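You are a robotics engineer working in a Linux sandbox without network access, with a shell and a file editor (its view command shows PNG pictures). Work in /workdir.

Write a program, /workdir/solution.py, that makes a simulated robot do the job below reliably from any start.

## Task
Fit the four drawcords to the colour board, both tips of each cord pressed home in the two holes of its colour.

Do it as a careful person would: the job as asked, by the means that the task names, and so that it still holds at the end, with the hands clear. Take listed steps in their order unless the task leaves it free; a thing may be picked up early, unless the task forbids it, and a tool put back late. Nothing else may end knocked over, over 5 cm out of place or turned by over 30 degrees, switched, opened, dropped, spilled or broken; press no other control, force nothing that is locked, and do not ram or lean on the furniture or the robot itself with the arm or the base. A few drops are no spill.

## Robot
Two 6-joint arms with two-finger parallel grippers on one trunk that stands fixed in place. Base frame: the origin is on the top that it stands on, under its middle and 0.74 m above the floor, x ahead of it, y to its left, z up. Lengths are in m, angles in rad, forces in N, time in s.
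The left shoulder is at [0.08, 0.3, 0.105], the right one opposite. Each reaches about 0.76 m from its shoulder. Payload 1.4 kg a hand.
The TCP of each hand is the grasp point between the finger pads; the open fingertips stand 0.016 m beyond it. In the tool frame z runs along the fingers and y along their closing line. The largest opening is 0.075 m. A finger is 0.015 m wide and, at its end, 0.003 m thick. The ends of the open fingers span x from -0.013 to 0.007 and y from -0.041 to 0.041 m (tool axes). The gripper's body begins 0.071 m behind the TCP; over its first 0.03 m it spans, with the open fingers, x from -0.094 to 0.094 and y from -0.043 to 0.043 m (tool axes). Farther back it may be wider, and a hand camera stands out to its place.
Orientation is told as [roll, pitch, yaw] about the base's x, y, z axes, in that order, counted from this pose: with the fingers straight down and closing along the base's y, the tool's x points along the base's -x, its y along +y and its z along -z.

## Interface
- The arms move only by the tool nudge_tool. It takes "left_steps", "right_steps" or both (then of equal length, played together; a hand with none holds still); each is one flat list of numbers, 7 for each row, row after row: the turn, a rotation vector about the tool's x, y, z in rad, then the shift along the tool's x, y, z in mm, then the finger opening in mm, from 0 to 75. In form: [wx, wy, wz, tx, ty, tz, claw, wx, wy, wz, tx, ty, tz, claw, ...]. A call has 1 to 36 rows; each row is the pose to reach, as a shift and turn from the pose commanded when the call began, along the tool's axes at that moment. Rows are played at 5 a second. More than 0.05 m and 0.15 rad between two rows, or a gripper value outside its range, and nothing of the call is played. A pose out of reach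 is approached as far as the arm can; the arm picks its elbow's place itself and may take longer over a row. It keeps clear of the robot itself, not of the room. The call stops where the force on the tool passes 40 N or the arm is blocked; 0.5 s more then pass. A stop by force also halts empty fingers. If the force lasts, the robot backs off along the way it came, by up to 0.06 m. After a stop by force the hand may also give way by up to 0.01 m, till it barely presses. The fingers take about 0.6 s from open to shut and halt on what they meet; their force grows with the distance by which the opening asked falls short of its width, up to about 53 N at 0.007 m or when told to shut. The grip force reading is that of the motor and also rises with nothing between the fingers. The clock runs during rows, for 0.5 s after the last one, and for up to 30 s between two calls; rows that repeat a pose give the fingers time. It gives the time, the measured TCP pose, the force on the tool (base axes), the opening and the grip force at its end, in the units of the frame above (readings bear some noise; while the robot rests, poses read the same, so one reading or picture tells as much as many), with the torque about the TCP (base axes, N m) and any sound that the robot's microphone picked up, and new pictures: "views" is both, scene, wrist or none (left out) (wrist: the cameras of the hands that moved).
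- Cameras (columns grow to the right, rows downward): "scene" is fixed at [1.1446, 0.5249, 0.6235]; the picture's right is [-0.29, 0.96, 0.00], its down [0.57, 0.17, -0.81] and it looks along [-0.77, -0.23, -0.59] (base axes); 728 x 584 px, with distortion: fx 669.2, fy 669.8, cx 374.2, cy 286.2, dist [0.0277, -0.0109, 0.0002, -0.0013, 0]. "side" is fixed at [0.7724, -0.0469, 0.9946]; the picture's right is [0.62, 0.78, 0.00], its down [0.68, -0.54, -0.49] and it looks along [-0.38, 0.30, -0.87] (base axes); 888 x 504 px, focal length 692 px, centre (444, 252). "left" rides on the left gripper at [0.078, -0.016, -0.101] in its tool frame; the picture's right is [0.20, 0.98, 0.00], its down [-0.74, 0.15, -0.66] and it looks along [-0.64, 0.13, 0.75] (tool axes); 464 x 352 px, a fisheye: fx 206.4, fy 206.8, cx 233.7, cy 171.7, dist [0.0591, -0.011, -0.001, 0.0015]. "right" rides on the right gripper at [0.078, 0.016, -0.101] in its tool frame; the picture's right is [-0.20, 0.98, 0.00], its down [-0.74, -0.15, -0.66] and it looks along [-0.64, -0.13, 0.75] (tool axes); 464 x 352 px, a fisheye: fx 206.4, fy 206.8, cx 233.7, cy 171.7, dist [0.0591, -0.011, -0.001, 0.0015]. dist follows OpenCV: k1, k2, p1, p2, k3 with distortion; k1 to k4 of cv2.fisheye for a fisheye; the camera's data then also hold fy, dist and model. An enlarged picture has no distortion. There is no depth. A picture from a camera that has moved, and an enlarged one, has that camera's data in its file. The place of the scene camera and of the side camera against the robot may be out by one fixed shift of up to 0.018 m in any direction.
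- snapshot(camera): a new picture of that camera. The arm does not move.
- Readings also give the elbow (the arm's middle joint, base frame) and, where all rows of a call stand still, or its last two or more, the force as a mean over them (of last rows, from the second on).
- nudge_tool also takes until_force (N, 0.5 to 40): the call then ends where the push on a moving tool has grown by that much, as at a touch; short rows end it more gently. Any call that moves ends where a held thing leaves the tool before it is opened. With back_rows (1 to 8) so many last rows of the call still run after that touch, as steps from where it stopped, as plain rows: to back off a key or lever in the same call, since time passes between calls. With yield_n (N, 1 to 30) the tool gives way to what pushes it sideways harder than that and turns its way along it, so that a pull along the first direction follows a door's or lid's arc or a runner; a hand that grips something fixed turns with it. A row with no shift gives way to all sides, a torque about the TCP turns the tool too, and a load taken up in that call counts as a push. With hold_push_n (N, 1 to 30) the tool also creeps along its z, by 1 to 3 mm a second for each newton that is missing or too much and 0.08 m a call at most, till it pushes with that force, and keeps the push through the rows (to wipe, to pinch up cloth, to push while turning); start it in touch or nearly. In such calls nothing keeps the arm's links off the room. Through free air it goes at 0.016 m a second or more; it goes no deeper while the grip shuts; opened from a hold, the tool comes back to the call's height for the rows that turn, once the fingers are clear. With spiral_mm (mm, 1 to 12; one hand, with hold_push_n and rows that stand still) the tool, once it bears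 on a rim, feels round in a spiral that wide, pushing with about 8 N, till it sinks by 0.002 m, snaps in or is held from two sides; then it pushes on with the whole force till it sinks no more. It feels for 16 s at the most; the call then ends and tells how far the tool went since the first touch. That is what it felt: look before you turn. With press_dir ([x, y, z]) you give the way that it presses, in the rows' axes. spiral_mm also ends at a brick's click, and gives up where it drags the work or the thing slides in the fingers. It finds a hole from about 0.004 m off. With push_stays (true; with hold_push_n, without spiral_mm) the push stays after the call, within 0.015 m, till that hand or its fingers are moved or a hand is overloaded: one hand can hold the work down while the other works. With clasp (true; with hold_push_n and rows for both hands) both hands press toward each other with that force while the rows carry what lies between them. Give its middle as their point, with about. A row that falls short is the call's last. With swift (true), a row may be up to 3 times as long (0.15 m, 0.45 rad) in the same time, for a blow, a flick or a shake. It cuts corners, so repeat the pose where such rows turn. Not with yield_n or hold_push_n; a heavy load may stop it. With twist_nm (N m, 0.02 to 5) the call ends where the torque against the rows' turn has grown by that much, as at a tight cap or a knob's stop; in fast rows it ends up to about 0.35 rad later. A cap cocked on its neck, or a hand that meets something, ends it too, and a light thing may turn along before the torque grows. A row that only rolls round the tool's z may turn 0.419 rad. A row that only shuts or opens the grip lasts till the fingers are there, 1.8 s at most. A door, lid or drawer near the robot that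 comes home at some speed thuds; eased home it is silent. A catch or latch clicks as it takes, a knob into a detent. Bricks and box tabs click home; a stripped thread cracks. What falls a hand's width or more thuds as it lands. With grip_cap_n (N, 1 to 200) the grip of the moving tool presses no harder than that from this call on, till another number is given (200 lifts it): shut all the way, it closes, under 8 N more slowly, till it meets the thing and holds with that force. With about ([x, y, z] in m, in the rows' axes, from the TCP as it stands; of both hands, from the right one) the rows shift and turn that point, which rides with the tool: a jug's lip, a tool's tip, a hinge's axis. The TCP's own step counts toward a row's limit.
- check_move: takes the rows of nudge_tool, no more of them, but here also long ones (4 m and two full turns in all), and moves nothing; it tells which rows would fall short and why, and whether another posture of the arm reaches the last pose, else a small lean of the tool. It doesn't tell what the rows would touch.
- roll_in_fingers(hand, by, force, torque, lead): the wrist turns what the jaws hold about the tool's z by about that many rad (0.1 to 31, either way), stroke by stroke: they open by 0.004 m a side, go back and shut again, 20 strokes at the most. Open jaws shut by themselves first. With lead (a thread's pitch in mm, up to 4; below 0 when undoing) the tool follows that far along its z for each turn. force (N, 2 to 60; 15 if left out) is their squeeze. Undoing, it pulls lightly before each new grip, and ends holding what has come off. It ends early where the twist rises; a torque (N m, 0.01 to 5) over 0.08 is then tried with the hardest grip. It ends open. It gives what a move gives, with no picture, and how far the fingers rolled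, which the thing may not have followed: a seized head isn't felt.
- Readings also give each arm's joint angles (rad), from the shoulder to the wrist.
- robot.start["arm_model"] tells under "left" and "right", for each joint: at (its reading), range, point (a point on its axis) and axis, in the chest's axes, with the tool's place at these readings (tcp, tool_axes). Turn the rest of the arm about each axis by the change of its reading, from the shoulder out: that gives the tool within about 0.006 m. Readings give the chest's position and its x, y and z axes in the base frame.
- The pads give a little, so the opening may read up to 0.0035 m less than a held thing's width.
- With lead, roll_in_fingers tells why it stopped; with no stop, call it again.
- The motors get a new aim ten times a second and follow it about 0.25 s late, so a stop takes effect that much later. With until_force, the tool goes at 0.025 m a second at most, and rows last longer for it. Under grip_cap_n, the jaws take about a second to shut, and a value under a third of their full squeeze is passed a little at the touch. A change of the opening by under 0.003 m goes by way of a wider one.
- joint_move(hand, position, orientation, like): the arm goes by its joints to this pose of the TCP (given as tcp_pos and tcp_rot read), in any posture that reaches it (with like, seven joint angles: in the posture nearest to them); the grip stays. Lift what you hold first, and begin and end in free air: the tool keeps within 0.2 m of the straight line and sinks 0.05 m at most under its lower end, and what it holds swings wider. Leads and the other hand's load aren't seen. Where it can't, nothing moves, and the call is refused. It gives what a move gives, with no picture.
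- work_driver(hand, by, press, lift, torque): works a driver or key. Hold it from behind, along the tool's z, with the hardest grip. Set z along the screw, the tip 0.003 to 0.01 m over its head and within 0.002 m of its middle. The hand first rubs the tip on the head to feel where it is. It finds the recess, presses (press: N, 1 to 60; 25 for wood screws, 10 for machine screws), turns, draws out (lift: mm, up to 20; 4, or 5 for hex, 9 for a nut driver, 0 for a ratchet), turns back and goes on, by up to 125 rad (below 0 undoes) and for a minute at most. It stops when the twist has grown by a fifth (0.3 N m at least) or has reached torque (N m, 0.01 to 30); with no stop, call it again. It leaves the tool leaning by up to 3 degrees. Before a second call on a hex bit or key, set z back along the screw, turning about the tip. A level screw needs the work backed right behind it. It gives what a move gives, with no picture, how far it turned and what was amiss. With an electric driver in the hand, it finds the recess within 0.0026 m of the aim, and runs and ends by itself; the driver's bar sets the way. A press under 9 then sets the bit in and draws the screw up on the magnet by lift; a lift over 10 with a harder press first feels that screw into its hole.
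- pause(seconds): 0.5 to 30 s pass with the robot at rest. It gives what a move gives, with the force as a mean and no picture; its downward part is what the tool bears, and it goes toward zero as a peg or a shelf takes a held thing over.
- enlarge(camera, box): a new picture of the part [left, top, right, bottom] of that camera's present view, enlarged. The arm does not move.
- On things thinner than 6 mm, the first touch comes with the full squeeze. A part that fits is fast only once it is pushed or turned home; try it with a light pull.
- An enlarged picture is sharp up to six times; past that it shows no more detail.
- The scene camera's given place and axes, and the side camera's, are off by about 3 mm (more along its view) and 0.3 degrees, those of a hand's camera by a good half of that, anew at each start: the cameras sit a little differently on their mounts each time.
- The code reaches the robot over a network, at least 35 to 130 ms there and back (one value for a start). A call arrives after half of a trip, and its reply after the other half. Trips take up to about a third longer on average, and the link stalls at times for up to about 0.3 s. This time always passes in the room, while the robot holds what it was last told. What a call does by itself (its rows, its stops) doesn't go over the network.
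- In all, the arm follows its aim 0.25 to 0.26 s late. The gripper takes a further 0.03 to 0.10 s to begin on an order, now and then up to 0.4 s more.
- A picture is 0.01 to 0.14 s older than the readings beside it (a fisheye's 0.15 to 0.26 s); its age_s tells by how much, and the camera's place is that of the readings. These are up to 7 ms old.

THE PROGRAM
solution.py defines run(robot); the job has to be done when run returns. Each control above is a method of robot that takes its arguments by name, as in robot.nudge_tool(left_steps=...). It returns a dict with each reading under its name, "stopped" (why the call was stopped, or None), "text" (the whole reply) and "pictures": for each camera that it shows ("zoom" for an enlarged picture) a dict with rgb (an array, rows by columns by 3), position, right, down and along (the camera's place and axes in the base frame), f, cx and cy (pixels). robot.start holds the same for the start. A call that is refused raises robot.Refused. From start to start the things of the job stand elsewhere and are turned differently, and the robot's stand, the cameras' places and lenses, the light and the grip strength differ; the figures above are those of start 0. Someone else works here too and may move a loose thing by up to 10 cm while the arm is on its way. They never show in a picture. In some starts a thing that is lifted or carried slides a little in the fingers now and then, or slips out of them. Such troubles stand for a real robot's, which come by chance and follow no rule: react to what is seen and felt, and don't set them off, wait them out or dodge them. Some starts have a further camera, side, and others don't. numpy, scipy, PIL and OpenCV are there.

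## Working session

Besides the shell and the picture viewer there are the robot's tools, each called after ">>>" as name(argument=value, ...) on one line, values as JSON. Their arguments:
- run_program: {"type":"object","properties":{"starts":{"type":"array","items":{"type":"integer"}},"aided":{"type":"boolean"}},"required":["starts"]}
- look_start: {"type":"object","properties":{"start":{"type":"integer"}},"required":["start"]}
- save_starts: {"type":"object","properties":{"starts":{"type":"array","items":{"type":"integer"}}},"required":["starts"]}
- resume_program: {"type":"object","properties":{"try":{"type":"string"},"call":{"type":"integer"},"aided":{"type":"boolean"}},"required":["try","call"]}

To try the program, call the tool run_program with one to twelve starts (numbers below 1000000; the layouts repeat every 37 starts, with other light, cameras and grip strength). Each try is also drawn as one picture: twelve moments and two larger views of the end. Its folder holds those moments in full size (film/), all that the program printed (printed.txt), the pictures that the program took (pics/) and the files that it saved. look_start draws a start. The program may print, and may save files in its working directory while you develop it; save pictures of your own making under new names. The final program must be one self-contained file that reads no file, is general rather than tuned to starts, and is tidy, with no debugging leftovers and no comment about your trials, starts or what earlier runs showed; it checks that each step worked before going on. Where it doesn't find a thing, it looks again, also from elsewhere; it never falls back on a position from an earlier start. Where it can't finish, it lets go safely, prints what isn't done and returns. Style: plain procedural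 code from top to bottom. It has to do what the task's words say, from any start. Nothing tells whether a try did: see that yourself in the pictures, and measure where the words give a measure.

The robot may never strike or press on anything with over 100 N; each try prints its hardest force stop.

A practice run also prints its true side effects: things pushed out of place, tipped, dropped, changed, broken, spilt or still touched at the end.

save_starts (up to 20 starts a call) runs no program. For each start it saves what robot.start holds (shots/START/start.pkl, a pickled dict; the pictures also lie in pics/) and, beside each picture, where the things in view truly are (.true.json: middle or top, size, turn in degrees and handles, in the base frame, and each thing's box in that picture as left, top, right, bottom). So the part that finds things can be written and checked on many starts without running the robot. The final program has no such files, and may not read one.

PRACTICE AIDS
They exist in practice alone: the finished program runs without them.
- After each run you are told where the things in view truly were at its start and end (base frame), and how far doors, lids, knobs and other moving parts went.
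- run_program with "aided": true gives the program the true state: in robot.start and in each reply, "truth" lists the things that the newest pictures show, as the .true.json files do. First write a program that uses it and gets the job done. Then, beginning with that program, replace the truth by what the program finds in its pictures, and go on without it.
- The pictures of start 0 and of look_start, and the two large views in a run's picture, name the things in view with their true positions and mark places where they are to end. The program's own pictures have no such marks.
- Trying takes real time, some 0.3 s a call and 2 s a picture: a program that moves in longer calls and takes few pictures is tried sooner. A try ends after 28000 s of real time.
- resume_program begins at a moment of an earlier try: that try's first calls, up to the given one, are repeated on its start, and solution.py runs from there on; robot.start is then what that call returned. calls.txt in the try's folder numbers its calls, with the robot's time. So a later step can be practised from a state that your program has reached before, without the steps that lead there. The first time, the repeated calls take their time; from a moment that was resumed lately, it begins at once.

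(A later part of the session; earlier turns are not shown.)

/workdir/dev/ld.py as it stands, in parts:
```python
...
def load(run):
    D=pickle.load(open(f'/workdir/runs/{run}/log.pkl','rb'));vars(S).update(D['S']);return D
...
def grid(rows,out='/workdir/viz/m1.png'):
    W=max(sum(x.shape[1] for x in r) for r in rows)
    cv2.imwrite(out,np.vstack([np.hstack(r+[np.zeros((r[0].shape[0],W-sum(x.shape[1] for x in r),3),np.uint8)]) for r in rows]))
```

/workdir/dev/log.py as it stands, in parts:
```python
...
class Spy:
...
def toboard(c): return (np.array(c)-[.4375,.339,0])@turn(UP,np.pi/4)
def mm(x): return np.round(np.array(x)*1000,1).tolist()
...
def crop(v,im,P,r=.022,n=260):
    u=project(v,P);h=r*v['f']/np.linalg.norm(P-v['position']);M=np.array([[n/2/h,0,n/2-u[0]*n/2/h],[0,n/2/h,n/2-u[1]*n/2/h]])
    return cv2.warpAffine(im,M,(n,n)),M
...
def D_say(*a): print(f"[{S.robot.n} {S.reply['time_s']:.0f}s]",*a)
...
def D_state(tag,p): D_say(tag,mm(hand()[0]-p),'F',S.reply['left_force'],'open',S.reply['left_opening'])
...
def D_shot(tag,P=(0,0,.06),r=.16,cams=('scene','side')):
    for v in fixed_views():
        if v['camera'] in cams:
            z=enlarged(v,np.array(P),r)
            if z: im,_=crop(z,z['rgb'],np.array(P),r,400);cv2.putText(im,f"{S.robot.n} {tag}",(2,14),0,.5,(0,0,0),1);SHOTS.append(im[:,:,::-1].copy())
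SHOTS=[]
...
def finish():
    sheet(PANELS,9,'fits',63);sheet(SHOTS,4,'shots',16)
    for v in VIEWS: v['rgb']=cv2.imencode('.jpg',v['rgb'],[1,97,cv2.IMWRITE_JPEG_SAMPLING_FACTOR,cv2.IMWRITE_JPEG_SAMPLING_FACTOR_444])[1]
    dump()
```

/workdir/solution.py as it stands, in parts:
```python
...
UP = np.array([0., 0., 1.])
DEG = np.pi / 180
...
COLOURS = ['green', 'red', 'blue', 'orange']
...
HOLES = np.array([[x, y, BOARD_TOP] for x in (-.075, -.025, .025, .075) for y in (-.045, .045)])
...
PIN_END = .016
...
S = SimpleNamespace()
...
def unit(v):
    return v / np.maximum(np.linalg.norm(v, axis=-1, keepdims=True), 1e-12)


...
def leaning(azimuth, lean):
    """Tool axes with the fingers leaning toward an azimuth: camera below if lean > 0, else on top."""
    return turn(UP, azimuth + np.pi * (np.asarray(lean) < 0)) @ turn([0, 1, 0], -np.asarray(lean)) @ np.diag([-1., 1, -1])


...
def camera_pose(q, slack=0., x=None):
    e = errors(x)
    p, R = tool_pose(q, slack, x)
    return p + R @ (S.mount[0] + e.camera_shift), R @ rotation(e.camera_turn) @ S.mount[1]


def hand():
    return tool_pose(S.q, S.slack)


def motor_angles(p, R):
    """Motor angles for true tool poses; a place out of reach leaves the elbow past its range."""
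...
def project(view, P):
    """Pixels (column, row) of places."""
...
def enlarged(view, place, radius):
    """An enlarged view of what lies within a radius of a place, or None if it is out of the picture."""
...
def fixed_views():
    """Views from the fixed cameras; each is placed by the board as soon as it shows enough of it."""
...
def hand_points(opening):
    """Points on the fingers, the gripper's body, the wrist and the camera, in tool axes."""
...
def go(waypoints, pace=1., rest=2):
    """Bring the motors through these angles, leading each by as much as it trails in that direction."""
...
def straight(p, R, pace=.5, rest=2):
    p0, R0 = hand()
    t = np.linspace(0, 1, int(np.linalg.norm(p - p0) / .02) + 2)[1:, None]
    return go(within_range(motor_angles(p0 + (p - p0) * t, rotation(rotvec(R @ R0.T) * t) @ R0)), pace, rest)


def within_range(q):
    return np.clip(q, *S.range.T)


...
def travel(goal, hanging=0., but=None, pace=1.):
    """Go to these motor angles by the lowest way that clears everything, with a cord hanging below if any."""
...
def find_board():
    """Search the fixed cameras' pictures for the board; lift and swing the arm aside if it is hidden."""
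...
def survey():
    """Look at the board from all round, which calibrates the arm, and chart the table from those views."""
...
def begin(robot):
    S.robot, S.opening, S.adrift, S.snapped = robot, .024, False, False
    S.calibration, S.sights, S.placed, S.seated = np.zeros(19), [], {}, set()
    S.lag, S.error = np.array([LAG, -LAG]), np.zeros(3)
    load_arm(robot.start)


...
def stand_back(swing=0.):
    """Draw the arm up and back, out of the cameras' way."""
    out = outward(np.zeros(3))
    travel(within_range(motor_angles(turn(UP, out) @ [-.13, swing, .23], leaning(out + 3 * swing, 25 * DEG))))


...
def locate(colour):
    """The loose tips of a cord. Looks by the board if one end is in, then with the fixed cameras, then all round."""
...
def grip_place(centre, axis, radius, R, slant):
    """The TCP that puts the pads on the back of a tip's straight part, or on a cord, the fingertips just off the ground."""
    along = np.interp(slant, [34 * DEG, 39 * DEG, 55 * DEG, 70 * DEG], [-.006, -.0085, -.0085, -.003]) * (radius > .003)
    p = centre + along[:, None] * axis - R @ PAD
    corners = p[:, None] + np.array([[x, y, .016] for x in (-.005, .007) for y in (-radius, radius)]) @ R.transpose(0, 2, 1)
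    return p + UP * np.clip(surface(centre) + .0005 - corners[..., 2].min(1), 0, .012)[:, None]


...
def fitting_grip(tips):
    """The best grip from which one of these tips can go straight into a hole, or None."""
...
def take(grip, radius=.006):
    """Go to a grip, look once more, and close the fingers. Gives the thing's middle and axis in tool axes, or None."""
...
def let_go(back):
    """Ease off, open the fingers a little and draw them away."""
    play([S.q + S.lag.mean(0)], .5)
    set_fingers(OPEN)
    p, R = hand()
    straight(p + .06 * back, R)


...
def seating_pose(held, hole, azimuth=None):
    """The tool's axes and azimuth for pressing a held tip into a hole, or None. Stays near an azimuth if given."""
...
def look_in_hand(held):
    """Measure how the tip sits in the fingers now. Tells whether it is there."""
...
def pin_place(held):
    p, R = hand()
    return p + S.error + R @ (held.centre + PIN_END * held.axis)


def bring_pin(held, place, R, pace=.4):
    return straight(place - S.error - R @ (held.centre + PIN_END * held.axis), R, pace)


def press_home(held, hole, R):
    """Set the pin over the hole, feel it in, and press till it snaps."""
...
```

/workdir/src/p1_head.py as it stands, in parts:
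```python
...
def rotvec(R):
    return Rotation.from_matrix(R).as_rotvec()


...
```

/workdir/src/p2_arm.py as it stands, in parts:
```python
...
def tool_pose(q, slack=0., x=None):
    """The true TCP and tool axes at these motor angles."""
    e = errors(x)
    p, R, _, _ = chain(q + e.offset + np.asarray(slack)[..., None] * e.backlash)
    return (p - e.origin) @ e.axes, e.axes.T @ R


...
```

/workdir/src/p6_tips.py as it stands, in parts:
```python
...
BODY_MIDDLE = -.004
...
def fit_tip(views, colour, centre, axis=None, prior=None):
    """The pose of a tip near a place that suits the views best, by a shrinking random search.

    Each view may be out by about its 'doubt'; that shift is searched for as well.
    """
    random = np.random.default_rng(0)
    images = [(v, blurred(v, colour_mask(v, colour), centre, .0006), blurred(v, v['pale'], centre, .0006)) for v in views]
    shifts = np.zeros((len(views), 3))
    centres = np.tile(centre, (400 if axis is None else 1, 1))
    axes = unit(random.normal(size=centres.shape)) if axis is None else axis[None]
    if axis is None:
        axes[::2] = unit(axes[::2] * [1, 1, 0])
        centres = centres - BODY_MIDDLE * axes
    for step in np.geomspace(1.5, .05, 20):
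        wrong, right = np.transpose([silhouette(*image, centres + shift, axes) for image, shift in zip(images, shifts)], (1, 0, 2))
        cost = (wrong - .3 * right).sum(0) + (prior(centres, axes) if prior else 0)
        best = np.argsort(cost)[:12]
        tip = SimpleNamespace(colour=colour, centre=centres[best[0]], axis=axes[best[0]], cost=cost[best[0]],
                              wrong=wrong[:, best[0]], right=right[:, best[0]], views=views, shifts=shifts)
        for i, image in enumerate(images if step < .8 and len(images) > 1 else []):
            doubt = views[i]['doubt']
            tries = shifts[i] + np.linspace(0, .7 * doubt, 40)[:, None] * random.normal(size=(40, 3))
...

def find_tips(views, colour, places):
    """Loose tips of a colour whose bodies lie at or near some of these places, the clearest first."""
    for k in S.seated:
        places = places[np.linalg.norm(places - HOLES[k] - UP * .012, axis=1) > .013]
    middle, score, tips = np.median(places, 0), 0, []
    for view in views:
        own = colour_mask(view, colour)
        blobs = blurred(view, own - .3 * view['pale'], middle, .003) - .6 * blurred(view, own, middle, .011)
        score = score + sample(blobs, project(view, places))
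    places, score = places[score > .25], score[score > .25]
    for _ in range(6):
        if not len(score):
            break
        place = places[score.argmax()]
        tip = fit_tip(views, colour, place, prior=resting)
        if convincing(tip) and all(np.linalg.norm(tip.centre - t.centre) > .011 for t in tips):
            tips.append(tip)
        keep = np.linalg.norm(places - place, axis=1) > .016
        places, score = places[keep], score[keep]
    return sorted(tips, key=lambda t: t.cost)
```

View /workdir/viz/m1.png

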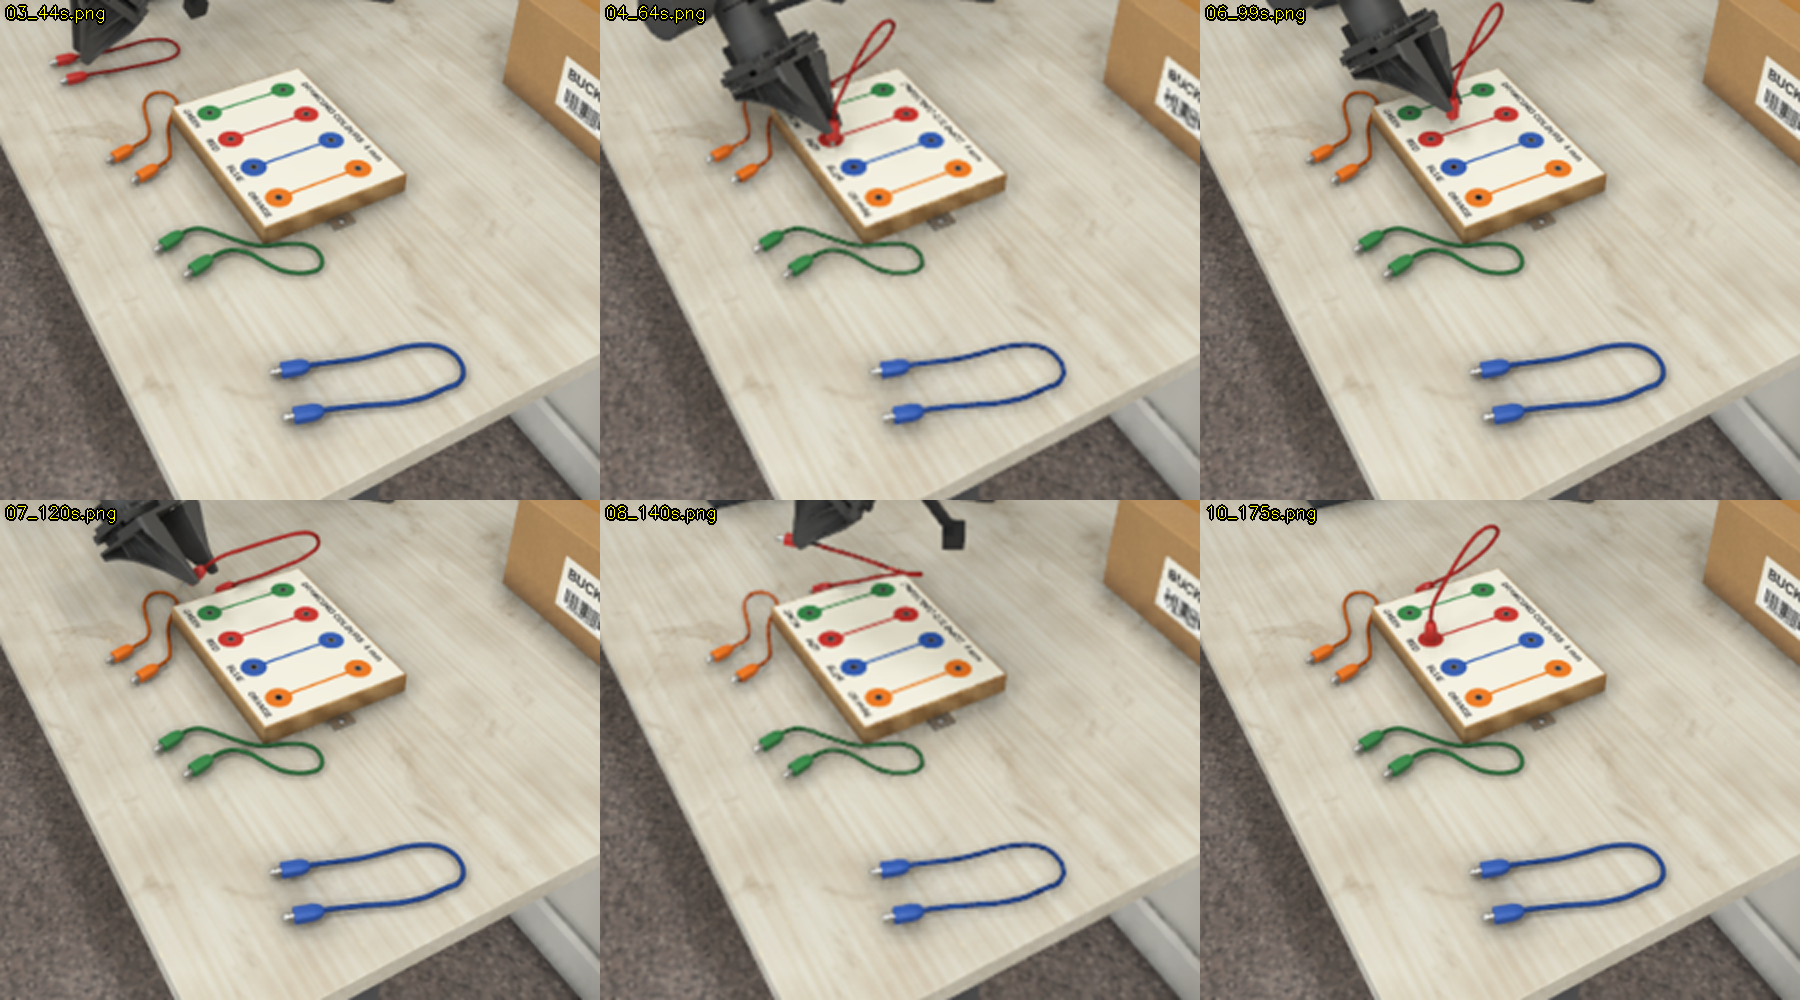

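```bash
cd /workdir && python3 - <<'E'
import re
p='src/p6_tips.py';s=open(p).read()
s=s.replace('''    centres = np.tile(centre, (400 if axis is None else 1, 1))
    axes = unit(random.normal(size=centres.shape)) if axis is None else axis[None]
    if axis is None:
        axes[::2] = unit(axes[::2] * [1, 1, 0])
        centres = centres - BODY_MIDDLE * axes
''','''    axes = unit(random.normal(size=(600, 3)))
    if axis is None:
        axes[::2] = unit(axes[::2] * [1, 1, 0])
        centres = centre - BODY_MIDDLE * axes
    else:
        centres = centre + .002 * random.normal(size=(600, 3)) + axis * random.uniform(-.012, .012, (600, 1))
        axes = unit(axis + .15 * random.random((600, 1)) * axes)
''')
s=s.replace("def find_tips(views, colour, places):","def find_tips(views, colour, places, prior=resting):").replace("tip = fit_tip(views, colour, place, prior=resting)","tip = fit_tip(views, colour, place, prior=prior)")
open(p,'w').write(s)
E
cat > dev/e9.py <<'E'
def truth(colour):
    return [mm(toboard(t['centre'])) for t in S.robot.last.get('truth',[]) if t['name'].startswith(COLOURS[colour]+' cord tip')]
def run(robot):
    try:
        begin(Spy(robot));print(find_board(),survey())
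        colour=1
        tips=locate(colour);grip=fitting_grip(tips)
        held=take(grip);p,R=hand()
        straight(p+UP*.2,R,.7);D_shot('lifted',p+UP*.1,.16)
        pose=seating_pose(held,2)
        for h in (.25,.2,.16,.13,.1,.07,.04,.015):
            goal=HOLES[2]*[1,.5,1]+UP*h
            if h==.25: go([within_range(motor_angles(goal-pose.R@(held.centre+PIN_END*held.axis),pose.R))],.6,5)
            else: bring_pin(held,goal,pose.R)
            D_shot(f'h {h}',(-.025,0,.06+h/2),.15)
            D_say(h,mm(pin_place(held)),truth(colour))
        look_in_hand(held)
        print(press_home(held,2,pose.R));S.seated.add(2)
        let_go(-hand()[1][:,2]);D_shot('end');D_say(truth(colour))
        stand_back();D_shot('end');D_say(truth(colour))
    finally: finish()
E
cat src/p[1-8]*.py dev/log.py dev/e9.py > solution.py; python3 -c "
import json;d=json.load(open('shots/0/pics/000_scene.true.json')) if 0 else None
import glob;f=glob.glob('shots/0/**/*scene*.true.json',recursive=True);print(f);d=json.load(open(f[0]));print(type(d));print([x for x in (d if isinstance(d,list) else d.get('things',d)) if 'red' in str(x)][:3])"
```

```text
['shots/0/pics/000_scene.true.json']
<class 'dict'>
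[{'name': 'red drawcord', 'centre': [0.31, 0.123, 0.003], 'corners': [[0.37, 0.089, 0.006], [0.291, 0.171, 0.002], [0.266, 0.146, 0.002], [0.339, 0.06, 0.006]], 'top_z': 0.006, 'box': [245, 246, 321, 275]}, {'name': 'red cord tip', 'centre': [0.349, 0.049, 0.006], 'size': [0.012, 0.012, 0.032], 'yaw': 43.0, 'tilt': 90, 'foot_top_z': [0.0, 0.012], 'box': [225, 258, 246, 267]}, {'name': 'red cord tip', 'centre': [0.38, 0.077, 0.006], 'size': [0.012, 0.012, 0.032], 'yaw': 43.0, 'tilt': 90, 'foot_top_z': [0.0, 0.012], 'box': [233, 271, 253, 281]}]
```

>>> run_program(starts=[0], aided=true)

```text
start 0: the program ran to its end; ended at 107 s after 118 calls; force stops 0; side effects: none; picture: runs/015_start0/film.png
truly, at the start (base frame, m): green drawcord middle [0.575, 0.359, 0.003]; green cord tip middle [0.593, 0.276, 0.006], turned 60.0 degrees; green cord tip middle [0.614, 0.313, 0.006], turned 60.0 degrees; red drawcord middle [0.31, 0.123, 0.003]; red cord tip middle [0.349, 0.049, 0.006], turned 43.0 degrees; red cord tip middle [0.38, 0.077, 0.006], turned 43.0 degrees; blue drawcord middle [0.674, 0.5, 0.003]; blue cord tip middle [0.695, 0.419, 0.006], turned 29.0 degrees; blue cord tip middle [0.732, 0.44, 0.006], turned 29.0 degrees; orange drawcord middle [0.426, 0.201, 0.003]; orange cord tip middle [0.49, 0.183, 0.006], turned 60.0 degrees; orange cord tip middle [0.511, 0.219, 0.006], turned 60.0 degrees; mailer right front ear middle [0.107, -0.21, 0.002], turned to -0.0 degrees (shut 90.0, open 0.0); label middle [0.168, 0.023, 0.075], turned 45.0 degrees; label feeder middle [0.141, 0.05, 0.038], turned 45.0 degrees; mailer right inner wall middle [0.098, -0.1, 0.002], turned to 0.0 degrees (shut 90.0, open 0.0)
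truly, at the end (base frame, m): green drawcord middle [0.575, 0.359, 0.003]; green cord tip middle [0.593, 0.276, 0.006], turned 60.0 degrees; green cord tip middle [0.614, 0.313, 0.006], turned 60.0 degrees; red drawcord middle [0.512, 0.36, 0.025]; red cord tip middle [0.423, 0.346, 0.028], turned -64.0 degrees; red cord tip middle [0.465, 0.296, 0.029], turned -76.0 degrees; blue drawcord middle [0.674, 0.5, 0.003]; blue cord tip middle [0.695, 0.419, 0.006], turned 29.0 degrees; blue cord tip middle [0.732, 0.44, 0.006], turned 29.0 degrees; orange drawcord middle [0.426, 0.201, 0.003]; orange cord tip middle [0.49, 0.183, 0.006], turned 60.0 degrees; orange cord tip middle [0.511, 0.219, 0.006], turned 60.0 degrees; mailer right front ear middle [0.107, -0.21, 0.002], turned to -0.0 degrees (shut 90.0, open 0.0); label middle [0.168, 0.023, 0.075], turned 45.0 degrees; mailer right inner wall middle [0.098, -0.1, 0.002], turned to 0.0 degrees (shut 90.0, open 0.0); label feeder middle [0.141, 0.05, 0.038], turned 45.0 degrees
truly, parts that move: mailer right front ear turns from 90 (shut) to 0 (open) degrees: -0 at the start, -0 to -0 on the way, -0 at the end; mailer right inner wall turns from 90 (shut) to 0 (open) degrees: 0 at the start, 0 to 0 on the way, 0 at the end; mailer right wall top turns from 90 (shut) to 0 (open) degrees: 0 at the start, 0 to 0 on the way, 0 at the end; mailer front wall turns from 90 (shut) to 0 (open) degrees: 0 at the start, 0 to 0 on the way, 0 at the end
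True True
[29 40s] rough 4 r[-227.2, -144.8, 6.3] az-94 tilt87 w[0.1] r[0.84] | r[-226.8, -145.0, 6.4] az-87 tilt92 w[0.12] r[0.89] | r[-269.0, -143.2, 6.5] az-94 tilt87 w[0.11] r[0.86]
[34 40s] examine 3 r[-226.3, -145.3, 6.0] az-92 tilt90 w[0.13 0.12] r[0.93 0.86] | r[-268.6, -143.3, 6.0] az-92 tilt90 w[0.12 0.13] r[0.93 0.87] | r[-221.5, -155.2, 35.1] az-94 tilt88 w[0.09 0.11] r[0.82 0.81]
[41 45s] again 1 r[-226.1, -145.6, 6.4] az-91 tilt90 w[0.13 0.11 0.1 ] r[0.93 0.86 0.77] sh[-0.4, -2.3, 1.9]
[43 48s] down [2.1, -3.4, 5.5] F [-3.4, 1.9, 7.1] open 0.0245
[44 50s] shut [2.7, -5.8, 6.1] F [-1.2, 0.7, 4.9] open 0.0111
[54 61s] 0.25 [6.4, -87.9, 292.0] [[-7.4, -29.3, 162.0], [8.8, -88.0, 297.0]]
[59 64s] 0.2 [-15.1, -44.3, 222.5] [[-15.2, 1.1, 114.0], [-9.5, -45.6, 230.0]]
[64 67s] 0.16 [-25.8, -23.9, 179.3] [[-21.6, 18.7, 76.0], [-18.7, -25.1, 188.0]]
[69 69s] 0.13 [-25.3, -23.4, 150.7] [[-23.7, 23.7, 45.0], [-17.3, -23.7, 160.0]]
[74 71s] 0.1 [-26.0, -23.2, 121.6] [[-23.7, 25.1, 37.0], [-17.3, -23.7, 130.0]]
[79 73s] 0.07 [-25.5, -22.8, 90.5] [[-23.7, 26.5, 37.0], [-16.6, -21.6, 99.0]]
[84 76s] 0.04 [-26.1, -22.8, 59.9] [[-23.7, 26.5, 37.0], [-15.9, -20.9, 68.0]]
[89 78s] 0.015 [-26.4, -22.9, 36.8] [[-23.0, 27.2, 37.0], [-16.6, -20.2, 45.0]]
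[95 78s] in hand 1 r[-23.6, -18.2, 40.4] az-127 tilt1 w[0.1  0.2  0.28] r[0.68 0.17 0.12] sh[-0.1, -0.2, -0.0] | was [0.2, -0.0, 12.5] 38 now [-6.4, 0.3, 22.0] 39 0
[97 81s] aim [-0.3, 0.1, 14.1] err [0.4, 0.8, -0.2] F [-2.8, 2.7, -0.8] open 0.011
[99 82s] aim [-0.2, -0.2, 6.6] err [0.1, 0.6, 0.2] F [0.7, -1.1, 2.4] open 0.011
[101 84s] aim [-0.4, 0.3, 2.3] err [0.1, 0.4, 0.2] F [-0.7, 0.6, 1.6] open 0.011
[102 86s] press 2 [-1.4, -0.6, -4.0] err [0.1, 0.4, 0.2] F [1.0, -3.6, 6.4] open 0.011
[103 88s] press 7 [-2.3, -0.3, -5.7] err [0.1, 0.4, 0.2] F [0.4, -2.5, 11.8] open 0.011
[104 90s] press 13 [-3.0, 0.3, -6.2] err [0.1, 0.4, 0.2] F [-1.2, -3.0, 16.5] open 0.011
[105 92s] press 19 [-4.2, 0.4, -7.4] err [0.1, 0.4, 0.2] F [-2.3, -1.9, 23.7] open 0.011
[106 94s] press 25 [-5.7, 2.9, -12.1] err [0.1, 0.4, 0.2] F [-0.8, -1.7, 26.1] open 0.011
False
[113 100s] [[-5.3, 15.2, 28.0], [-11.0, -49.9, 29.0]]
[118 106s] [[-5.3, 15.2, 28.0], [-11.0, -49.9, 29.0]]
```

View /workdir/runs/015_start0/shots0.jpg

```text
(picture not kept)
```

View /workdir/runs/015_start0/fits0.jpg

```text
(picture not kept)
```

```bash
cd /workdir && head -c 2500 runs/010_start0/printed.txt; echo; cat dev/e6.py | head -30
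```

```text
board [38  0 38 39 39 39 39 39] [ -9.7  -0.3  -4.4 -72.7 -56.6  82.8]
cal 1.8 [ -1.5 -10.1  -8.1 -72.1 -11.   50.4  19.7  -1.6   1.9 -33.3   0.1   0.
  -0.    0.   -0.4  -0.2   0.2]
board [39 39 39 39 40 40 29 39] [ 0.7  4.9  0.7 -0.5 -6.8  7.5]
cal 4.6 [ -0.7  -5.3 -11.2 -78.3  -5.   75.3  20.6  -2.8   0.4 -11.1   1.1   0.2
  -0.2  -1.7   1.7  -0.5  -4. ]
board [13 15  0 36 39 39 39 39] [-1.8 -0.7 -2.3 -3.6  4.1 -2.2]
cal 5.8 [ -0.5  -6.2 -11.7 -74.5  -7.2  77.6  20.8  -2.6   2.8  -8.7  -0.2   0.8
  -1.6  -4.3  -0.3  -0.7  -4.5]
board [11 39 35 39 39 39 39 39] [ 0.2 -0.6 -1.4  0.4  4.6  0.8]
cal 9.6 [ -0.5  -0.5 -13.6 -75.7  -7.7  79.3  21.8  -2.6   1.4  -7.4  -0.2   1.1
  -1.3  -4.9  -2.2  -0.9  -4.9]
board [ 0  0 23  0 39 29 39 39] [-1.2  1.  -1.4  0.2  4.2  0.8]
cal 15.7 [ -0.6   7.8 -25.7 -72.2  -9.2  78.2  23.5  -3.1   2.2  -9.    0.4   0.7
  -1.9  -5.5  -0.8  -0.7  -5.6]
board [39 15 39 39 39  0 39 16] [-1.1 -0.1 -0.4 -3.5 -0.4 -1.6]
cal 17.1 [ -0.6   6.3 -23.9 -72.9  -9.4  77.6  23.5  -2.9   2.   -9.3   0.2   0.9
  -1.5  -5.6  -0.1  -0.8  -5.8]
board [38  0 38  0 39  0 39 25] [-0.1 -0.7 -0.2 -5.1  6.3 -3.6]
cal 23.4 [ -0.5   6.4 -24.  -72.5  -9.6  79.   23.5  -2.7   1.5  -7.3   0.1   1.1
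  -1.   -4.7  -0.9  -0.9  -5. ]
[{'name': 'red cord tip', 'centre': [0.349, 0.049, 0.006], 'size': [0.012, 0.012, 0.032], 'yaw': 43.0, 'tilt': 90, 'foot_top_z': [0.0, 0.012]}, {'name': 'red cord tip', 'centre': [0.38, 0.077, 0.006], 'size': [0.012, 0.012, 0.032], 'yaw': 43.0, 'tilt': 90, 'foot_top_z': [0.0, 0.012]}]
settle 4 [-2.3 -0.2 -2.6]
down 33.2 hand [-0.1026 -0.2806  0.0168] F [-0.8, 0.1, 2.4] open 0.0262 0.1 []
grip 34.8 hand [-0.1034 -0.282   0.0168] F [-0.1, 0.1, 3.5] open 0.0107 53.1 []
pin [-0.01104839  0.          0.02992279] angle 40.02128769942116
over 41.2 hand [-0.0486  0.0046  0.1007] F [-4.4, 1.3, -0.5] open 0.0107 52.7 []
settle 4 [-1.1  1.5 -0.2]
board [ 0 34  0 19 39 34 39 26] [-0.  -0.6  0.8 -2.  -3.8  0.1]
0.001 48.2 hand [-0.0494  0.0065  0.0569] F [1.2, -0.1, 2.6] open 0.0107 53.1 []
[-1.8  2.1  4.7]
-0.003 49.5 hand [-0.0492  0.0061  0.0554] F [2.9, -1.4, 4.1] open 0.0107 52.7 []
[-1.6  1.7  3.1]
-0.008 51.0 hand [-0.0483  0.0024  0.0535] F [4.2, -2.8, 6.0] open 0.0107 52.6 []
[-0.7 -2.   1.2]
-0.013 52.7 hand [-0.0487  0.0032  0.0532] F [-0.1, -3.1, 7.2] open 0.0107 53.2 []
[-1.1 -1.2  1. ]
-0.018 54.8 hand [-0.0484  0.0034  0.052 ] F [1.7, -4.1, 9.6] open 0.0107 53.1 []
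[-0.8 -1.  -0.3]
[{'name': 'red cord tip', 'centre': [0.387, 0.355,
def look_at(P,az,lean,d=.2):
    R=leaning(outward(P)+az*DEG,lean*DEG);ray=R@unit(np.array([-.45,.1,.89]));p=P-ray*d-R@S.mount[0]
    return motor_angles(p,R)
def run(robot):
    begin(Spy(robot));print(find_board(),S.board);play([led(motor_angles(hand()[0]+UP*.06,leaning(outward(hand()[0]),.2)))]);tour();print(S.calibration*1000)
    rng=np.random.default_rng(0)
    R=leaning(outward(np.zeros(3))+65*DEG,-40*DEG)
    for i in range(12):
        P=np.r_[rng.uniform(-.07,.07),rng.uniform(-.045,.045),.07];q=motor_angles(P,R)
        S.tag='far';play([led(motor_angles(P+UP*.06,R))]*2);S.tag='down';play([led(q)]*3,.5);e0=hand()[0]-P;out=[e0]
        aim=q.copy()
        for j in range(3):
            S.tag='dither'
            amp=[1.5,-1.3,1.1,-.9,.7,-.5,0] if i%2 else [2,-1.8,1.6,-1.4,1.2,-1,.8,-.6,0]
            play([aim+LAG*a for a in amp for _ in range(2)]);out.append(hand()[0]-P);aim+=q-S.q
        print(i,np.round(np.array(out)*1000,1).tolist());hand_view()
    print(S.calibration*1000)
    S.tag='';play([led(motor_angles(np.array([-.1,.1,.2]),leaning(outward(np.zeros(3)),.5)))]*3)
    F=[keep(v,'fixed') for v in fixed_views()];T=[t for t in S.robot.snapshot(camera='scene')['truth'] if t['name'].endswith('tip')]
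    for col in COLOURS:
        P=np.mean([toboard(t['centre']) for t in T if t['name'].startswith(col)],0)
        for v in fixed_views(): keep(enlarged(v,P,.06),col)
    for col in COLOURS:
        P=np.mean([toboard(t['centre']) for t in T if t['name'].startswith(col)],0)
        for az,lean,d in((0,10,.25),(0,30,.25),(0,40,.3),(50,-45,.22),(-50,-45,.22)):
            q=look_at(P,az,lean,d)
            if spare(q)<.02 or tool_pose(q)[0][2]<.09: continue
            play([led(q)]*3);v=keep(hand_view(),col+'_full');keep(enlarged(v,P,.06),col)
    print(S.calibration*1000);S.truth=T;dump()
```

```bash
cd /workdir && cat > dev/e9.py <<'E'
def truth(colour):
    return [mm(toboard(t['centre'])) for t in S.robot.last.get('truth',[]) if t['name'].startswith(COLOURS[colour]+' cord tip')]
def D_model(tag,P,r):
    p,R=hand();pts=p+hand_points(S.reply['left_opening'])@R.T
    for v in fixed_views():
        z=enlarged(v,np.array(P),r)
        if z:
            im,M=crop(z,z['rgb'],np.array(P),r,400)
            for u in project(z,pts): cv2.circle(im,tuple(np.rint(M@np.r_[u,1]).astype(int)),2,(0,255,0),-1)
            cv2.putText(im,f"{S.robot.n} {tag}",(2,14),0,.5,(255,255,0),1);SHOTS.append(im[:,:,::-1].copy())
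def run(robot):
    try:
        begin(Spy(robot));print(find_board(),survey())
        colour=1
        tips=locate(colour);grip=fitting_grip(tips);tip=grip.tip;az=np.arctan2(tip.axis[1],tip.axis[0])
        for lean in (50,44):
            R=leaning(az,lean*DEG);p=grip_place(tip.centre,tip.axis,.006,R[None],np.array([(90-lean)*DEG]))[0]
            travel(motor_angles(p+UP*.035,R))
            for h in (.014,.008,.004,0,-.004):
                straight(p+UP*h,R,.3);D_state(f'{lean} {h}',p);cam=camera_pose(S.q,S.slack)[0];print('   cam',mm(cam),'T',S.reply['left_torque'],'lag',mm(S.command-S.q))
                if h in(.014,-.004): D_model(f'{lean} {h}',p,.04);D_model('cam',cam,.05)
            straight(p+UP*.04,R)
    finally: finish()
E
cat src/p[1-8]*.py dev/log.py dev/e9.py > solution.py
```

```text
(no output)
```

>>> run_program(starts=[0], aided=true)

```text
start 0: the program ran to its end; ended at 68 s after 80 calls; force stops 0; side effects: none; picture: runs/016_start0/film.png
truly, at the start (base frame, m): green drawcord middle [0.575, 0.359, 0.003]; green cord tip middle [0.593, 0.276, 0.006], turned 60.0 degrees; green cord tip middle [0.614, 0.313, 0.006], turned 60.0 degrees; red drawcord middle [0.31, 0.123, 0.003]; red cord tip middle [0.349, 0.049, 0.006], turned 43.0 degrees; red cord tip middle [0.38, 0.077, 0.006], turned 43.0 degrees; blue drawcord middle [0.674, 0.5, 0.003]; blue cord tip middle [0.695, 0.419, 0.006], turned 29.0 degrees; blue cord tip middle [0.732, 0.44, 0.006], turned 29.0 degrees; orange drawcord middle [0.426, 0.201, 0.003]; orange cord tip middle [0.49, 0.183, 0.006], turned 60.0 degrees; orange cord tip middle [0.511, 0.219, 0.006], turned 60.0 degrees; mailer right front ear middle [0.107, -0.21, 0.002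], turned to -0.0 degrees (shut 90.0, open 0.0); label middle [0.168, 0.023, 0.075], turned 45.0 degrees; label feeder middle [0.141, 0.05, 0.038], turned 45.0 degrees; mailer right inner wall middle [0.098, -0.1, 0.002], turned to 0.0 degrees (shut 90.0, open 0.0)
truly, at the end (base frame, m): green drawcord middle [0.575, 0.359, 0.003]; green cord tip middle [0.593, 0.276, 0.006], turned 60.0 degrees; green cord tip middle [0.614, 0.313, 0.006], turned 60.0 degrees; red drawcord middle [0.31, 0.123, 0.003]; red cord tip middle [0.349, 0.049, 0.006], turned 43.0 degrees; red cord tip middle [0.381, 0.078, 0.006], turned 43.0 degrees; blue drawcord middle [0.674, 0.5, 0.003]; blue cord tip middle [0.695, 0.419, 0.006], turned 29.0 degrees; blue cord tip middle [0.732, 0.44, 0.006], turned 29.0 degrees; orange drawcord middle [0.426, 0.201, 0.003]; orange cord tip middle [0.49, 0.183, 0.006], turned 60.0 degrees; orange cord tip middle [0.511, 0.219, 0.006], turned 60.0 degrees; label middle [0.168, 0.023, 0.075], turned 45.0 degrees; label feeder middle [0.141, 0.05, 0.038], turned 45.0 degrees; mailer right front ear middle [0.107, -0.21, 0.002], turned to -0.0 degrees (shut 90.0, open 0.0); mailer right inner wall middle [0.098, -0.1, 0.002], turned to 0.0 degrees (shut 90.0, open 0.0)
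truly, parts that move: mailer right front ear turns from 90 (shut) to 0 (open) degrees: -0 at the start, -0 to -0 on the way, -0 at the end; mailer right inner wall turns from 90 (shut) to 0 (open) degrees: 0 at the start, 0 to 0 on the way, 0 at the end; mailer right wall top turns from 90 (shut) to 0 (open) degrees: 0 at the start, 0 to 0 on the way, 0 at the end; mailer front wall turns from 90 (shut) to 0 (open) degrees: 0 at the start, 0 to 0 on the way, 0 at the end
True True
[29 40s] rough 4 r[-227.2, -144.7, 6.2] az-94 tilt88 w[0.1] r[0.84] | r[-226.9, -145.0, 6.3] az-87 tilt92 w[0.12] r[0.89] | r[-269.0, -143.0, 6.3] az-93 tilt88 w[0.12] r[0.86]
[34 40s] examine 3 r[-226.6, -145.3, 6.0] az-92 tilt90 w[0.13 0.12] r[0.93 0.86] | r[-268.5, -143.6, 6.0] az-92 tilt90 w[0.13 0.13] r[0.93 0.87] | r[-219.9, -156.3, 37.2] az-92 tilt91 w[0.08 0.1 ] r[0.81 0.81]
[36 47s] 50 0.014 [-0.6, 0.9, 13.1] F [-0.2, 0.8, 1.2] open 0.0245
   cam [-232.3, -4.0, 33.9] T [0.01, 0.09, -0.05] lag [2.0, 10.7, 7.6, -15.1, 10.3, -7.1]
[45 49s] 50 0.008 [-0.3, 0.2, 7.0] F [0.6, -0.6, 1.5] open 0.0245
   cam [-233.1, -4.7, 27.8] T [0.0, 0.05, -0.06] lag [-3.7, 7.9, 9.5, -14.4, 6.6, 0.3]
[46 50s] 50 0.004 [-0.6, -0.5, 4.9] F [0.4, 0.7, 2.2] open 0.0245
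   cam [-232.6, -5.4, 25.0] T [0.04, 0.06, 0.02] lag [1.6, 11.5, 10.6, -14.9, -10.2, -11.5]
[47 52s] 50 0 [-0.2, -1.5, 4.6] F [-2.8, 1.3, 5.7] open 0.0245
   cam [-231.6, -6.3, 23.5] T [0.02, 0.07, 0.01] lag [-2.1, 20.0, 13.1, -18.5, -2.2, -7.6]
[48 53s] 50 -0.004 [1.6, -3.2, 4.5] F [-2.1, 2.5, 6.2] open 0.0245
   cam [-231.0, -8.0, 21.8] T [-0.01, 0.09, -0.05] lag [5.2, 30.4, 13.4, -13.0, 14.7, 1.9]
[59 59s] 44 0.014 [-1.8, 0.5, 11.1] F [0.0, -0.3, 2.4] open 0.0245
   cam [-234.2, -6.4, 45.7] T [0.05, 0.0, 0.02] lag [-5.1, 8.1, 5.7, -9.2, -9.1, -1.5]
[68 61s] 44 0.008 [-1.7, -0.2, 6.4] F [0.1, 0.3, 1.2] open 0.0245
   cam [-233.4, -6.9, 40.7] T [0.01, 0.06, 0.01] lag [-5.2, 8.2, 7.6, -10.4, -7.1, -11.3]
[69 62s] 44 0.004 [-1.4, -1.3, 5.3] F [-0.7, 0.3, 4.6] open 0.0245
   cam [-233.0, -8.0, 39.1] T [-0.04, 0.17, -0.06] lag [-6.5, 12.6, 13.9, -16.4, 9.7, -9.5]
[70 64s] 44 0 [-1.5, -0.8, 4.8] F [-3.1, 1.2, 9.5] open 0.0245
   cam [-233.0, -7.5, 38.6] T [0.01, 0.05, 0.0] lag [-5.7, 22.3, 20.1, -34.2, 11.5, -9.7]
[71 65s] 44 -0.004 [-1.5, -0.7, 4.7] F [-4.2, 2.9, 11.7] open 0.0247
   cam [-233.1, -7.4, 38.1] T [-0.04, 0.12, -0.04] lag [-6.3, 34.2, 25.7, -47.7, 11.5, -10.1]
```

View /workdir/runs/016_start0/shots0.jpg

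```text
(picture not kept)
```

```bash
cd /workdir && cat >> dev/ld.py <<'E'
_load=load
def load(run):
    D=_load(run)
    for v in D['views']:
        if v['rgb'].ndim<3: v['rgb']=cv2.imdecode(v['rgb'],1)
    return D
def mm(x): return np.round(np.array(x)*1000,1).tolist()
E
cat > dev/t8.py <<'E'
exec(open('/workdir/dev/ld.py').read())
D=load('015_start0');print(mm(S.calibration),S.board,len(S.sights))
rows=[]
for tag in('again','in hand'):
    row=[]
    for v in D['views']:
        if v['tag']!=tag: continue
        p,R=tool_pose(v['q'],v['slack']);im=v['rgb'].copy()
        for u in project(v,p+hand_points(.0245 if tag=='again' else .011)[:48]@R.T): cv2.circle(im,tuple(np.rint(u).astype(int)),2,(0,255,0),-1)
        row.append(cv2.resize(im,(500,500))[:,:,::-1]);print(v['camera'],v['rgb'].shape,v['doubt'])
    rows.append(row)
grid(rows)
for q,sl,p,R,w in S.sights:
    a,b=camera_pose(q,sl);t=tool_pose(q,sl)[0];x=rotvec(R@b.T)
    print(np.round(q,2),mm(p-a),mm(x),'tcp',mm(p-a+np.cross(x,t-a)))
print(D['views'][2]['q'])
E
python3 dev/t8.py
```

```text
[-1.0, -27.6, 39.8, -98.6, -20.3, 65.1, 26.1, 0.3, -4.9, 2.3, 4.7, -22.9, 1.4, 5.9, 1.7, -11.0, 12.1, -2.0, -1.1] [0.432  0.34   0.     0.7854] 9
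scene (581, 728, 3) 0.0010070631130482863
side (504, 888, 3) 0.0010070631130482863
left (464, 464, 3) 0.003690210376827621
scene (581, 728, 3) 0.0005
side (504, 888, 3) 0.0005
left (464, 464, 3) 0.0005
[-0.11  0.19  1.44  1.22  1.57  0.  ] [-1.7, 0.3, -9.9] [33.8, 43.9, -1.6] tcp [-4.6, 2.3, -15.9]
[ 0.3   0.25  1.3   1.38  1.48 -0.45] [0.0, -0.5, 2.2] [-9.6, -4.8, -0.7] tcp [0.3, -1.1, 3.3]
[ 0.31  0.36  1.72  1.19  2.46 -1.53] [-0.2, -0.9, -0.2] [-7.5, -4.8, -1.3] tcp [0.4, -1.8, -0.1]
[ 0.18  0.64  1.18  1.35  2.22 -1.76] [-1.4, 0.5, -1.0] [-4.1, 1.2, -0.5] tcp [-1.5, 0.0, -0.9]
[-0.03  0.59  1.07  1.24  1.32 -0.71] [1.3, 0.5, 0.1] [-6.7, 5.8, -0.9] tcp [0.9, 0.1, 0.7]
[ 0.35  0.42  1.86  0.88  2.26 -1.77] [0.6, -0.1, 0.4] [0.7, 0.2, -0.6] tcp [0.5, -0.0, 0.4]
[ 0.39  0.48  1.7   0.98  2.25 -1.73] [0.3, 0.2, -0.4] [2.1, -0.7, 1.3] tcp [0.4, 0.5, -0.4]
[ 0.38  0.5   1.72  0.96  2.25 -1.73] [0.0, 0.3, 0.1] [1.2, -0.6, 0.9] tcp [0.1, 0.5, 0.1]
[ 0.38  0.51  1.72  0.95  2.25 -1.73] [-0.1, 0.3, 0.2] [1.2, -1.5, 0.6] tcp [0.1, 0.4, 0.2]
[ 0.476  0.033  2.32   0.063  1.304 -0.316]
```

View /workdir/viz/m1.png

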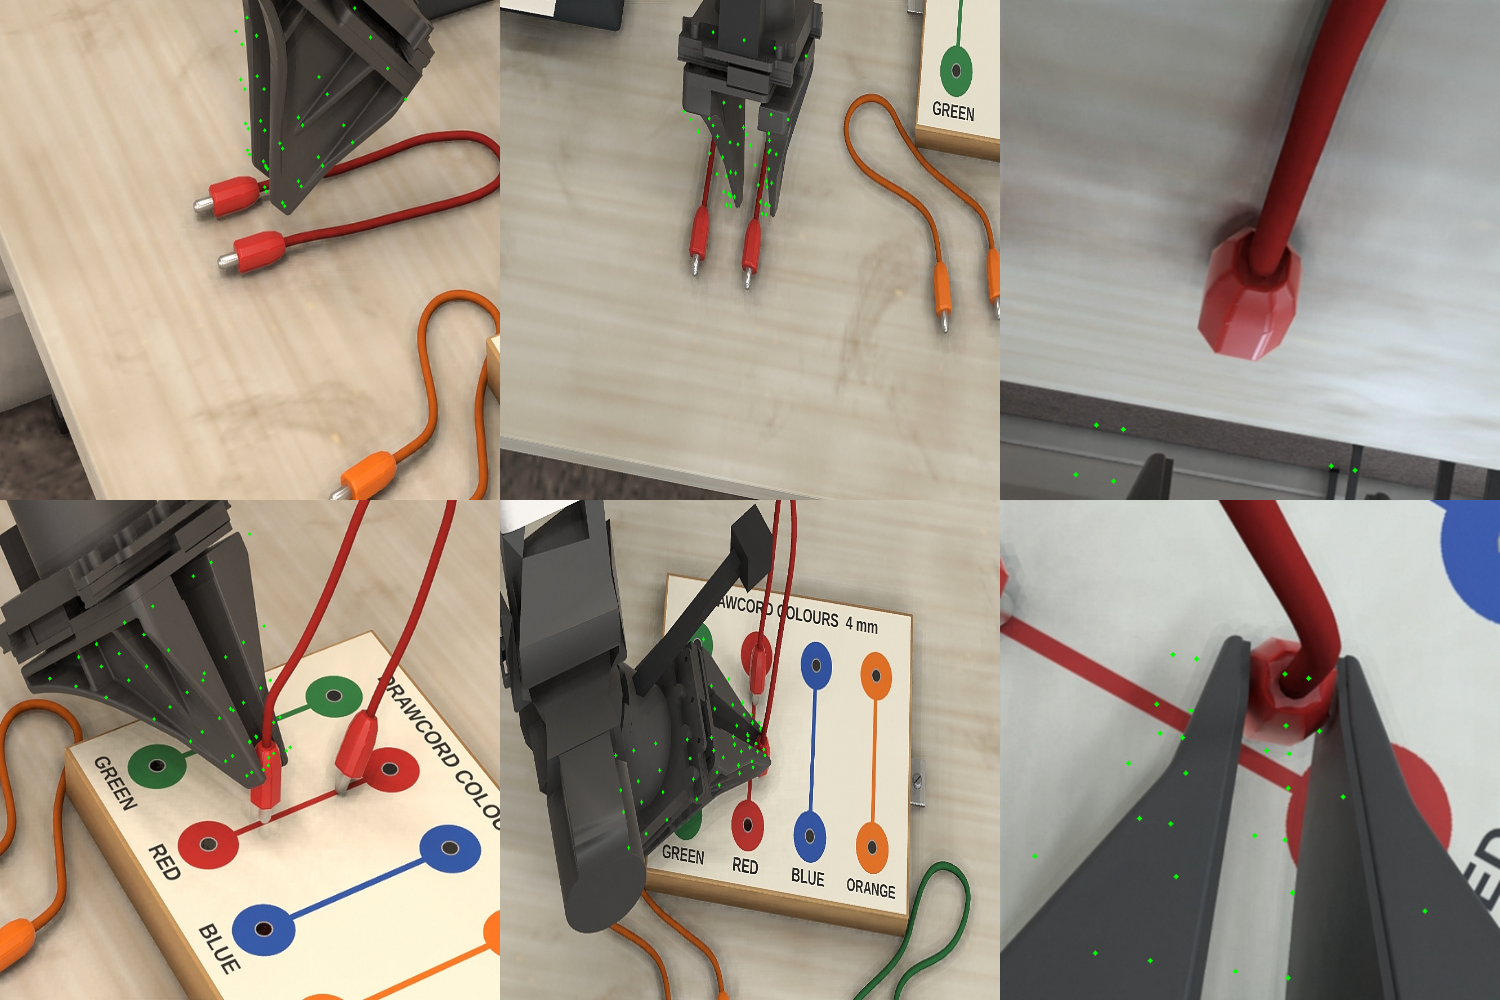

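```bash
cd /workdir && ls runs/015_start0/pics | head -70 | tr '\n' ' '; head -30 runs/015_start0/calls.txt | cut -c1-100; cat runs/015_start0/pics/004_left.json; python3 - <<'E'
import pickle
for r in ['012_start0','012_start17','013_start24']:
    D=pickle.load(open(f'runs/{r}/log.pkl','rb'));print(r,[(v['tag'],v['camera']) for v in D['views']][:16],len(D['S']['sights']),(D['S']['calibration']*1000).round(1).tolist())
E
```

```text
000_left.json 000_left.png 000_right.json 000_right.png 000_scene.json 000_scene.png 000_side.json 000_side.png 001_scene.json 001_scene.png 005_left.json 005_left.png 007_left.json 007_left.png 008_scene.json 008_scene.png 009_zoom.json 009_zoom.png 010_side.json 010_side.png 011_zoom.json 011_zoom.png 013_left.json 013_left.png 016_left.json 016_left.png 019_left.json 019_left.png 022_left.json 022_left.png 024_left.json 024_left.png 027_left.json 027_left.png 029_left.json 029_left.png 030_scene.json 030_scene.png 031_side.json 031_side.png 033_scene.json 033_scene.png 034_side.json 034_side.png 035_scene.json 035_scene.png 036_side.json 036_side.png 037_left.json 037_left.png 038_zoom.json 038_zoom.png 039_zoom.json 039_zoom.png 041_scene.json 041_scene.png 042_side.json 042_side.png 043_left.json 043_left.png 044_zoom.json 044_zoom.png 045_zoom.json 045_zoom.png 046_zoom.json 046_zoom.png 052_scene.json 052_scene.png 053_side.json 053_side.png 1 0.1 s snapshot
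2 2.5 s nudge_tool
3 5.2 s nudge_tool
4 5.3 s snapshot
5 8.3 s nudge_tool
6 8.4 s snapshot
7 8.7 s snapshot
8 9.0 s enlarge
9 9.3 s snapshot
10 9.6 s enlarge
11 13.5 s nudge_tool
12 13.6 s snapshot
13 15.9 s nudge_tool
14 15.9 s snapshot
15 21.0 s nudge_tool
16 21.0 s snapshot
17 26.1 s nudge_tool
18 26.1 s snapshot
19 28.2 s nudge_tool
20 28.2 s snapshot
21 33.7 s nudge_tool
22 33.8 s snapshot
23 36.5 s nudge_tool
24 36.6 s snapshot
25 36.7 s snapshot
26 36.9 s snapshot
27 39.5 s nudge_tool
28 39.6 s snapshot
29 39.7 s snapshot
30 40.3 s snapshot
012_start0 [('fixed', 'scene'), ('fixed', 'side'), ('green', 'scene'), ('green', 'side'), ('red', 'scene'), ('red', 'side'), ('blue', 'scene'), ('blue', 'side'), ('orange', 'scene'), ('orange', 'side'), ('green_full', 'left'), ('green', 'left'), ('green_full', 'left'), ('green', 'left'), ('red_full', 'left'), ('red', 'left')] 27 [-0.4, 3.0, -7.5, -74.9, -7.3, 83.5, 25.8, -3.2, -2.5, 0.3, 8.2, -3.4, -0.2, 2.0, -0.2, -4.3, -3.9, -1.2, -1.9]
012_start17 [('fixed', 'scene'), ('fixed', 'side'), ('green', 'scene'), ('green', 'side'), ('red', 'scene'), ('red', 'side'), ('blue', 'scene'), ('blue', 'side'), ('orange', 'scene'), ('orange', 'side'), ('green_full', 'left'), ('green', 'left'), ('green_full', 'left'), ('green', 'left'), ('green_full', 'left'), ('green', 'left')] 28 [-1.1, 3.3, 0.9, 26.2, -12.3, 6.4, 15.1, -20.1, 0.8, 0.9, 7.1, -5.7, 2.2, -3.0, -3.2, -1.1, -7.0, 1.0, -2.3]
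013_start24 [('survey', 'scene'), ('survey', 'side'), ('survey', 'left'), ('survey', 'left'), ('survey', 'left'), ('survey', 'left'), ('survey', 'left'), ('survey', 'left'), ('survey', 'left'), ('survey', 'left'), ('survey', 'left'), ('survey', 'scene'), ('survey', 'side')] 9 [-0.5, 5.5, -2.6, -3.8, -32.5, -70.7, 6.5, -1.7, -0.3, 2.8, 8.6, -9.6, 0.2, 0.3, -2.2, -2.5, 1.2, 0.1, -3.8]cat: runs/015_start0/pics/004_left.json: No such file or directory
```

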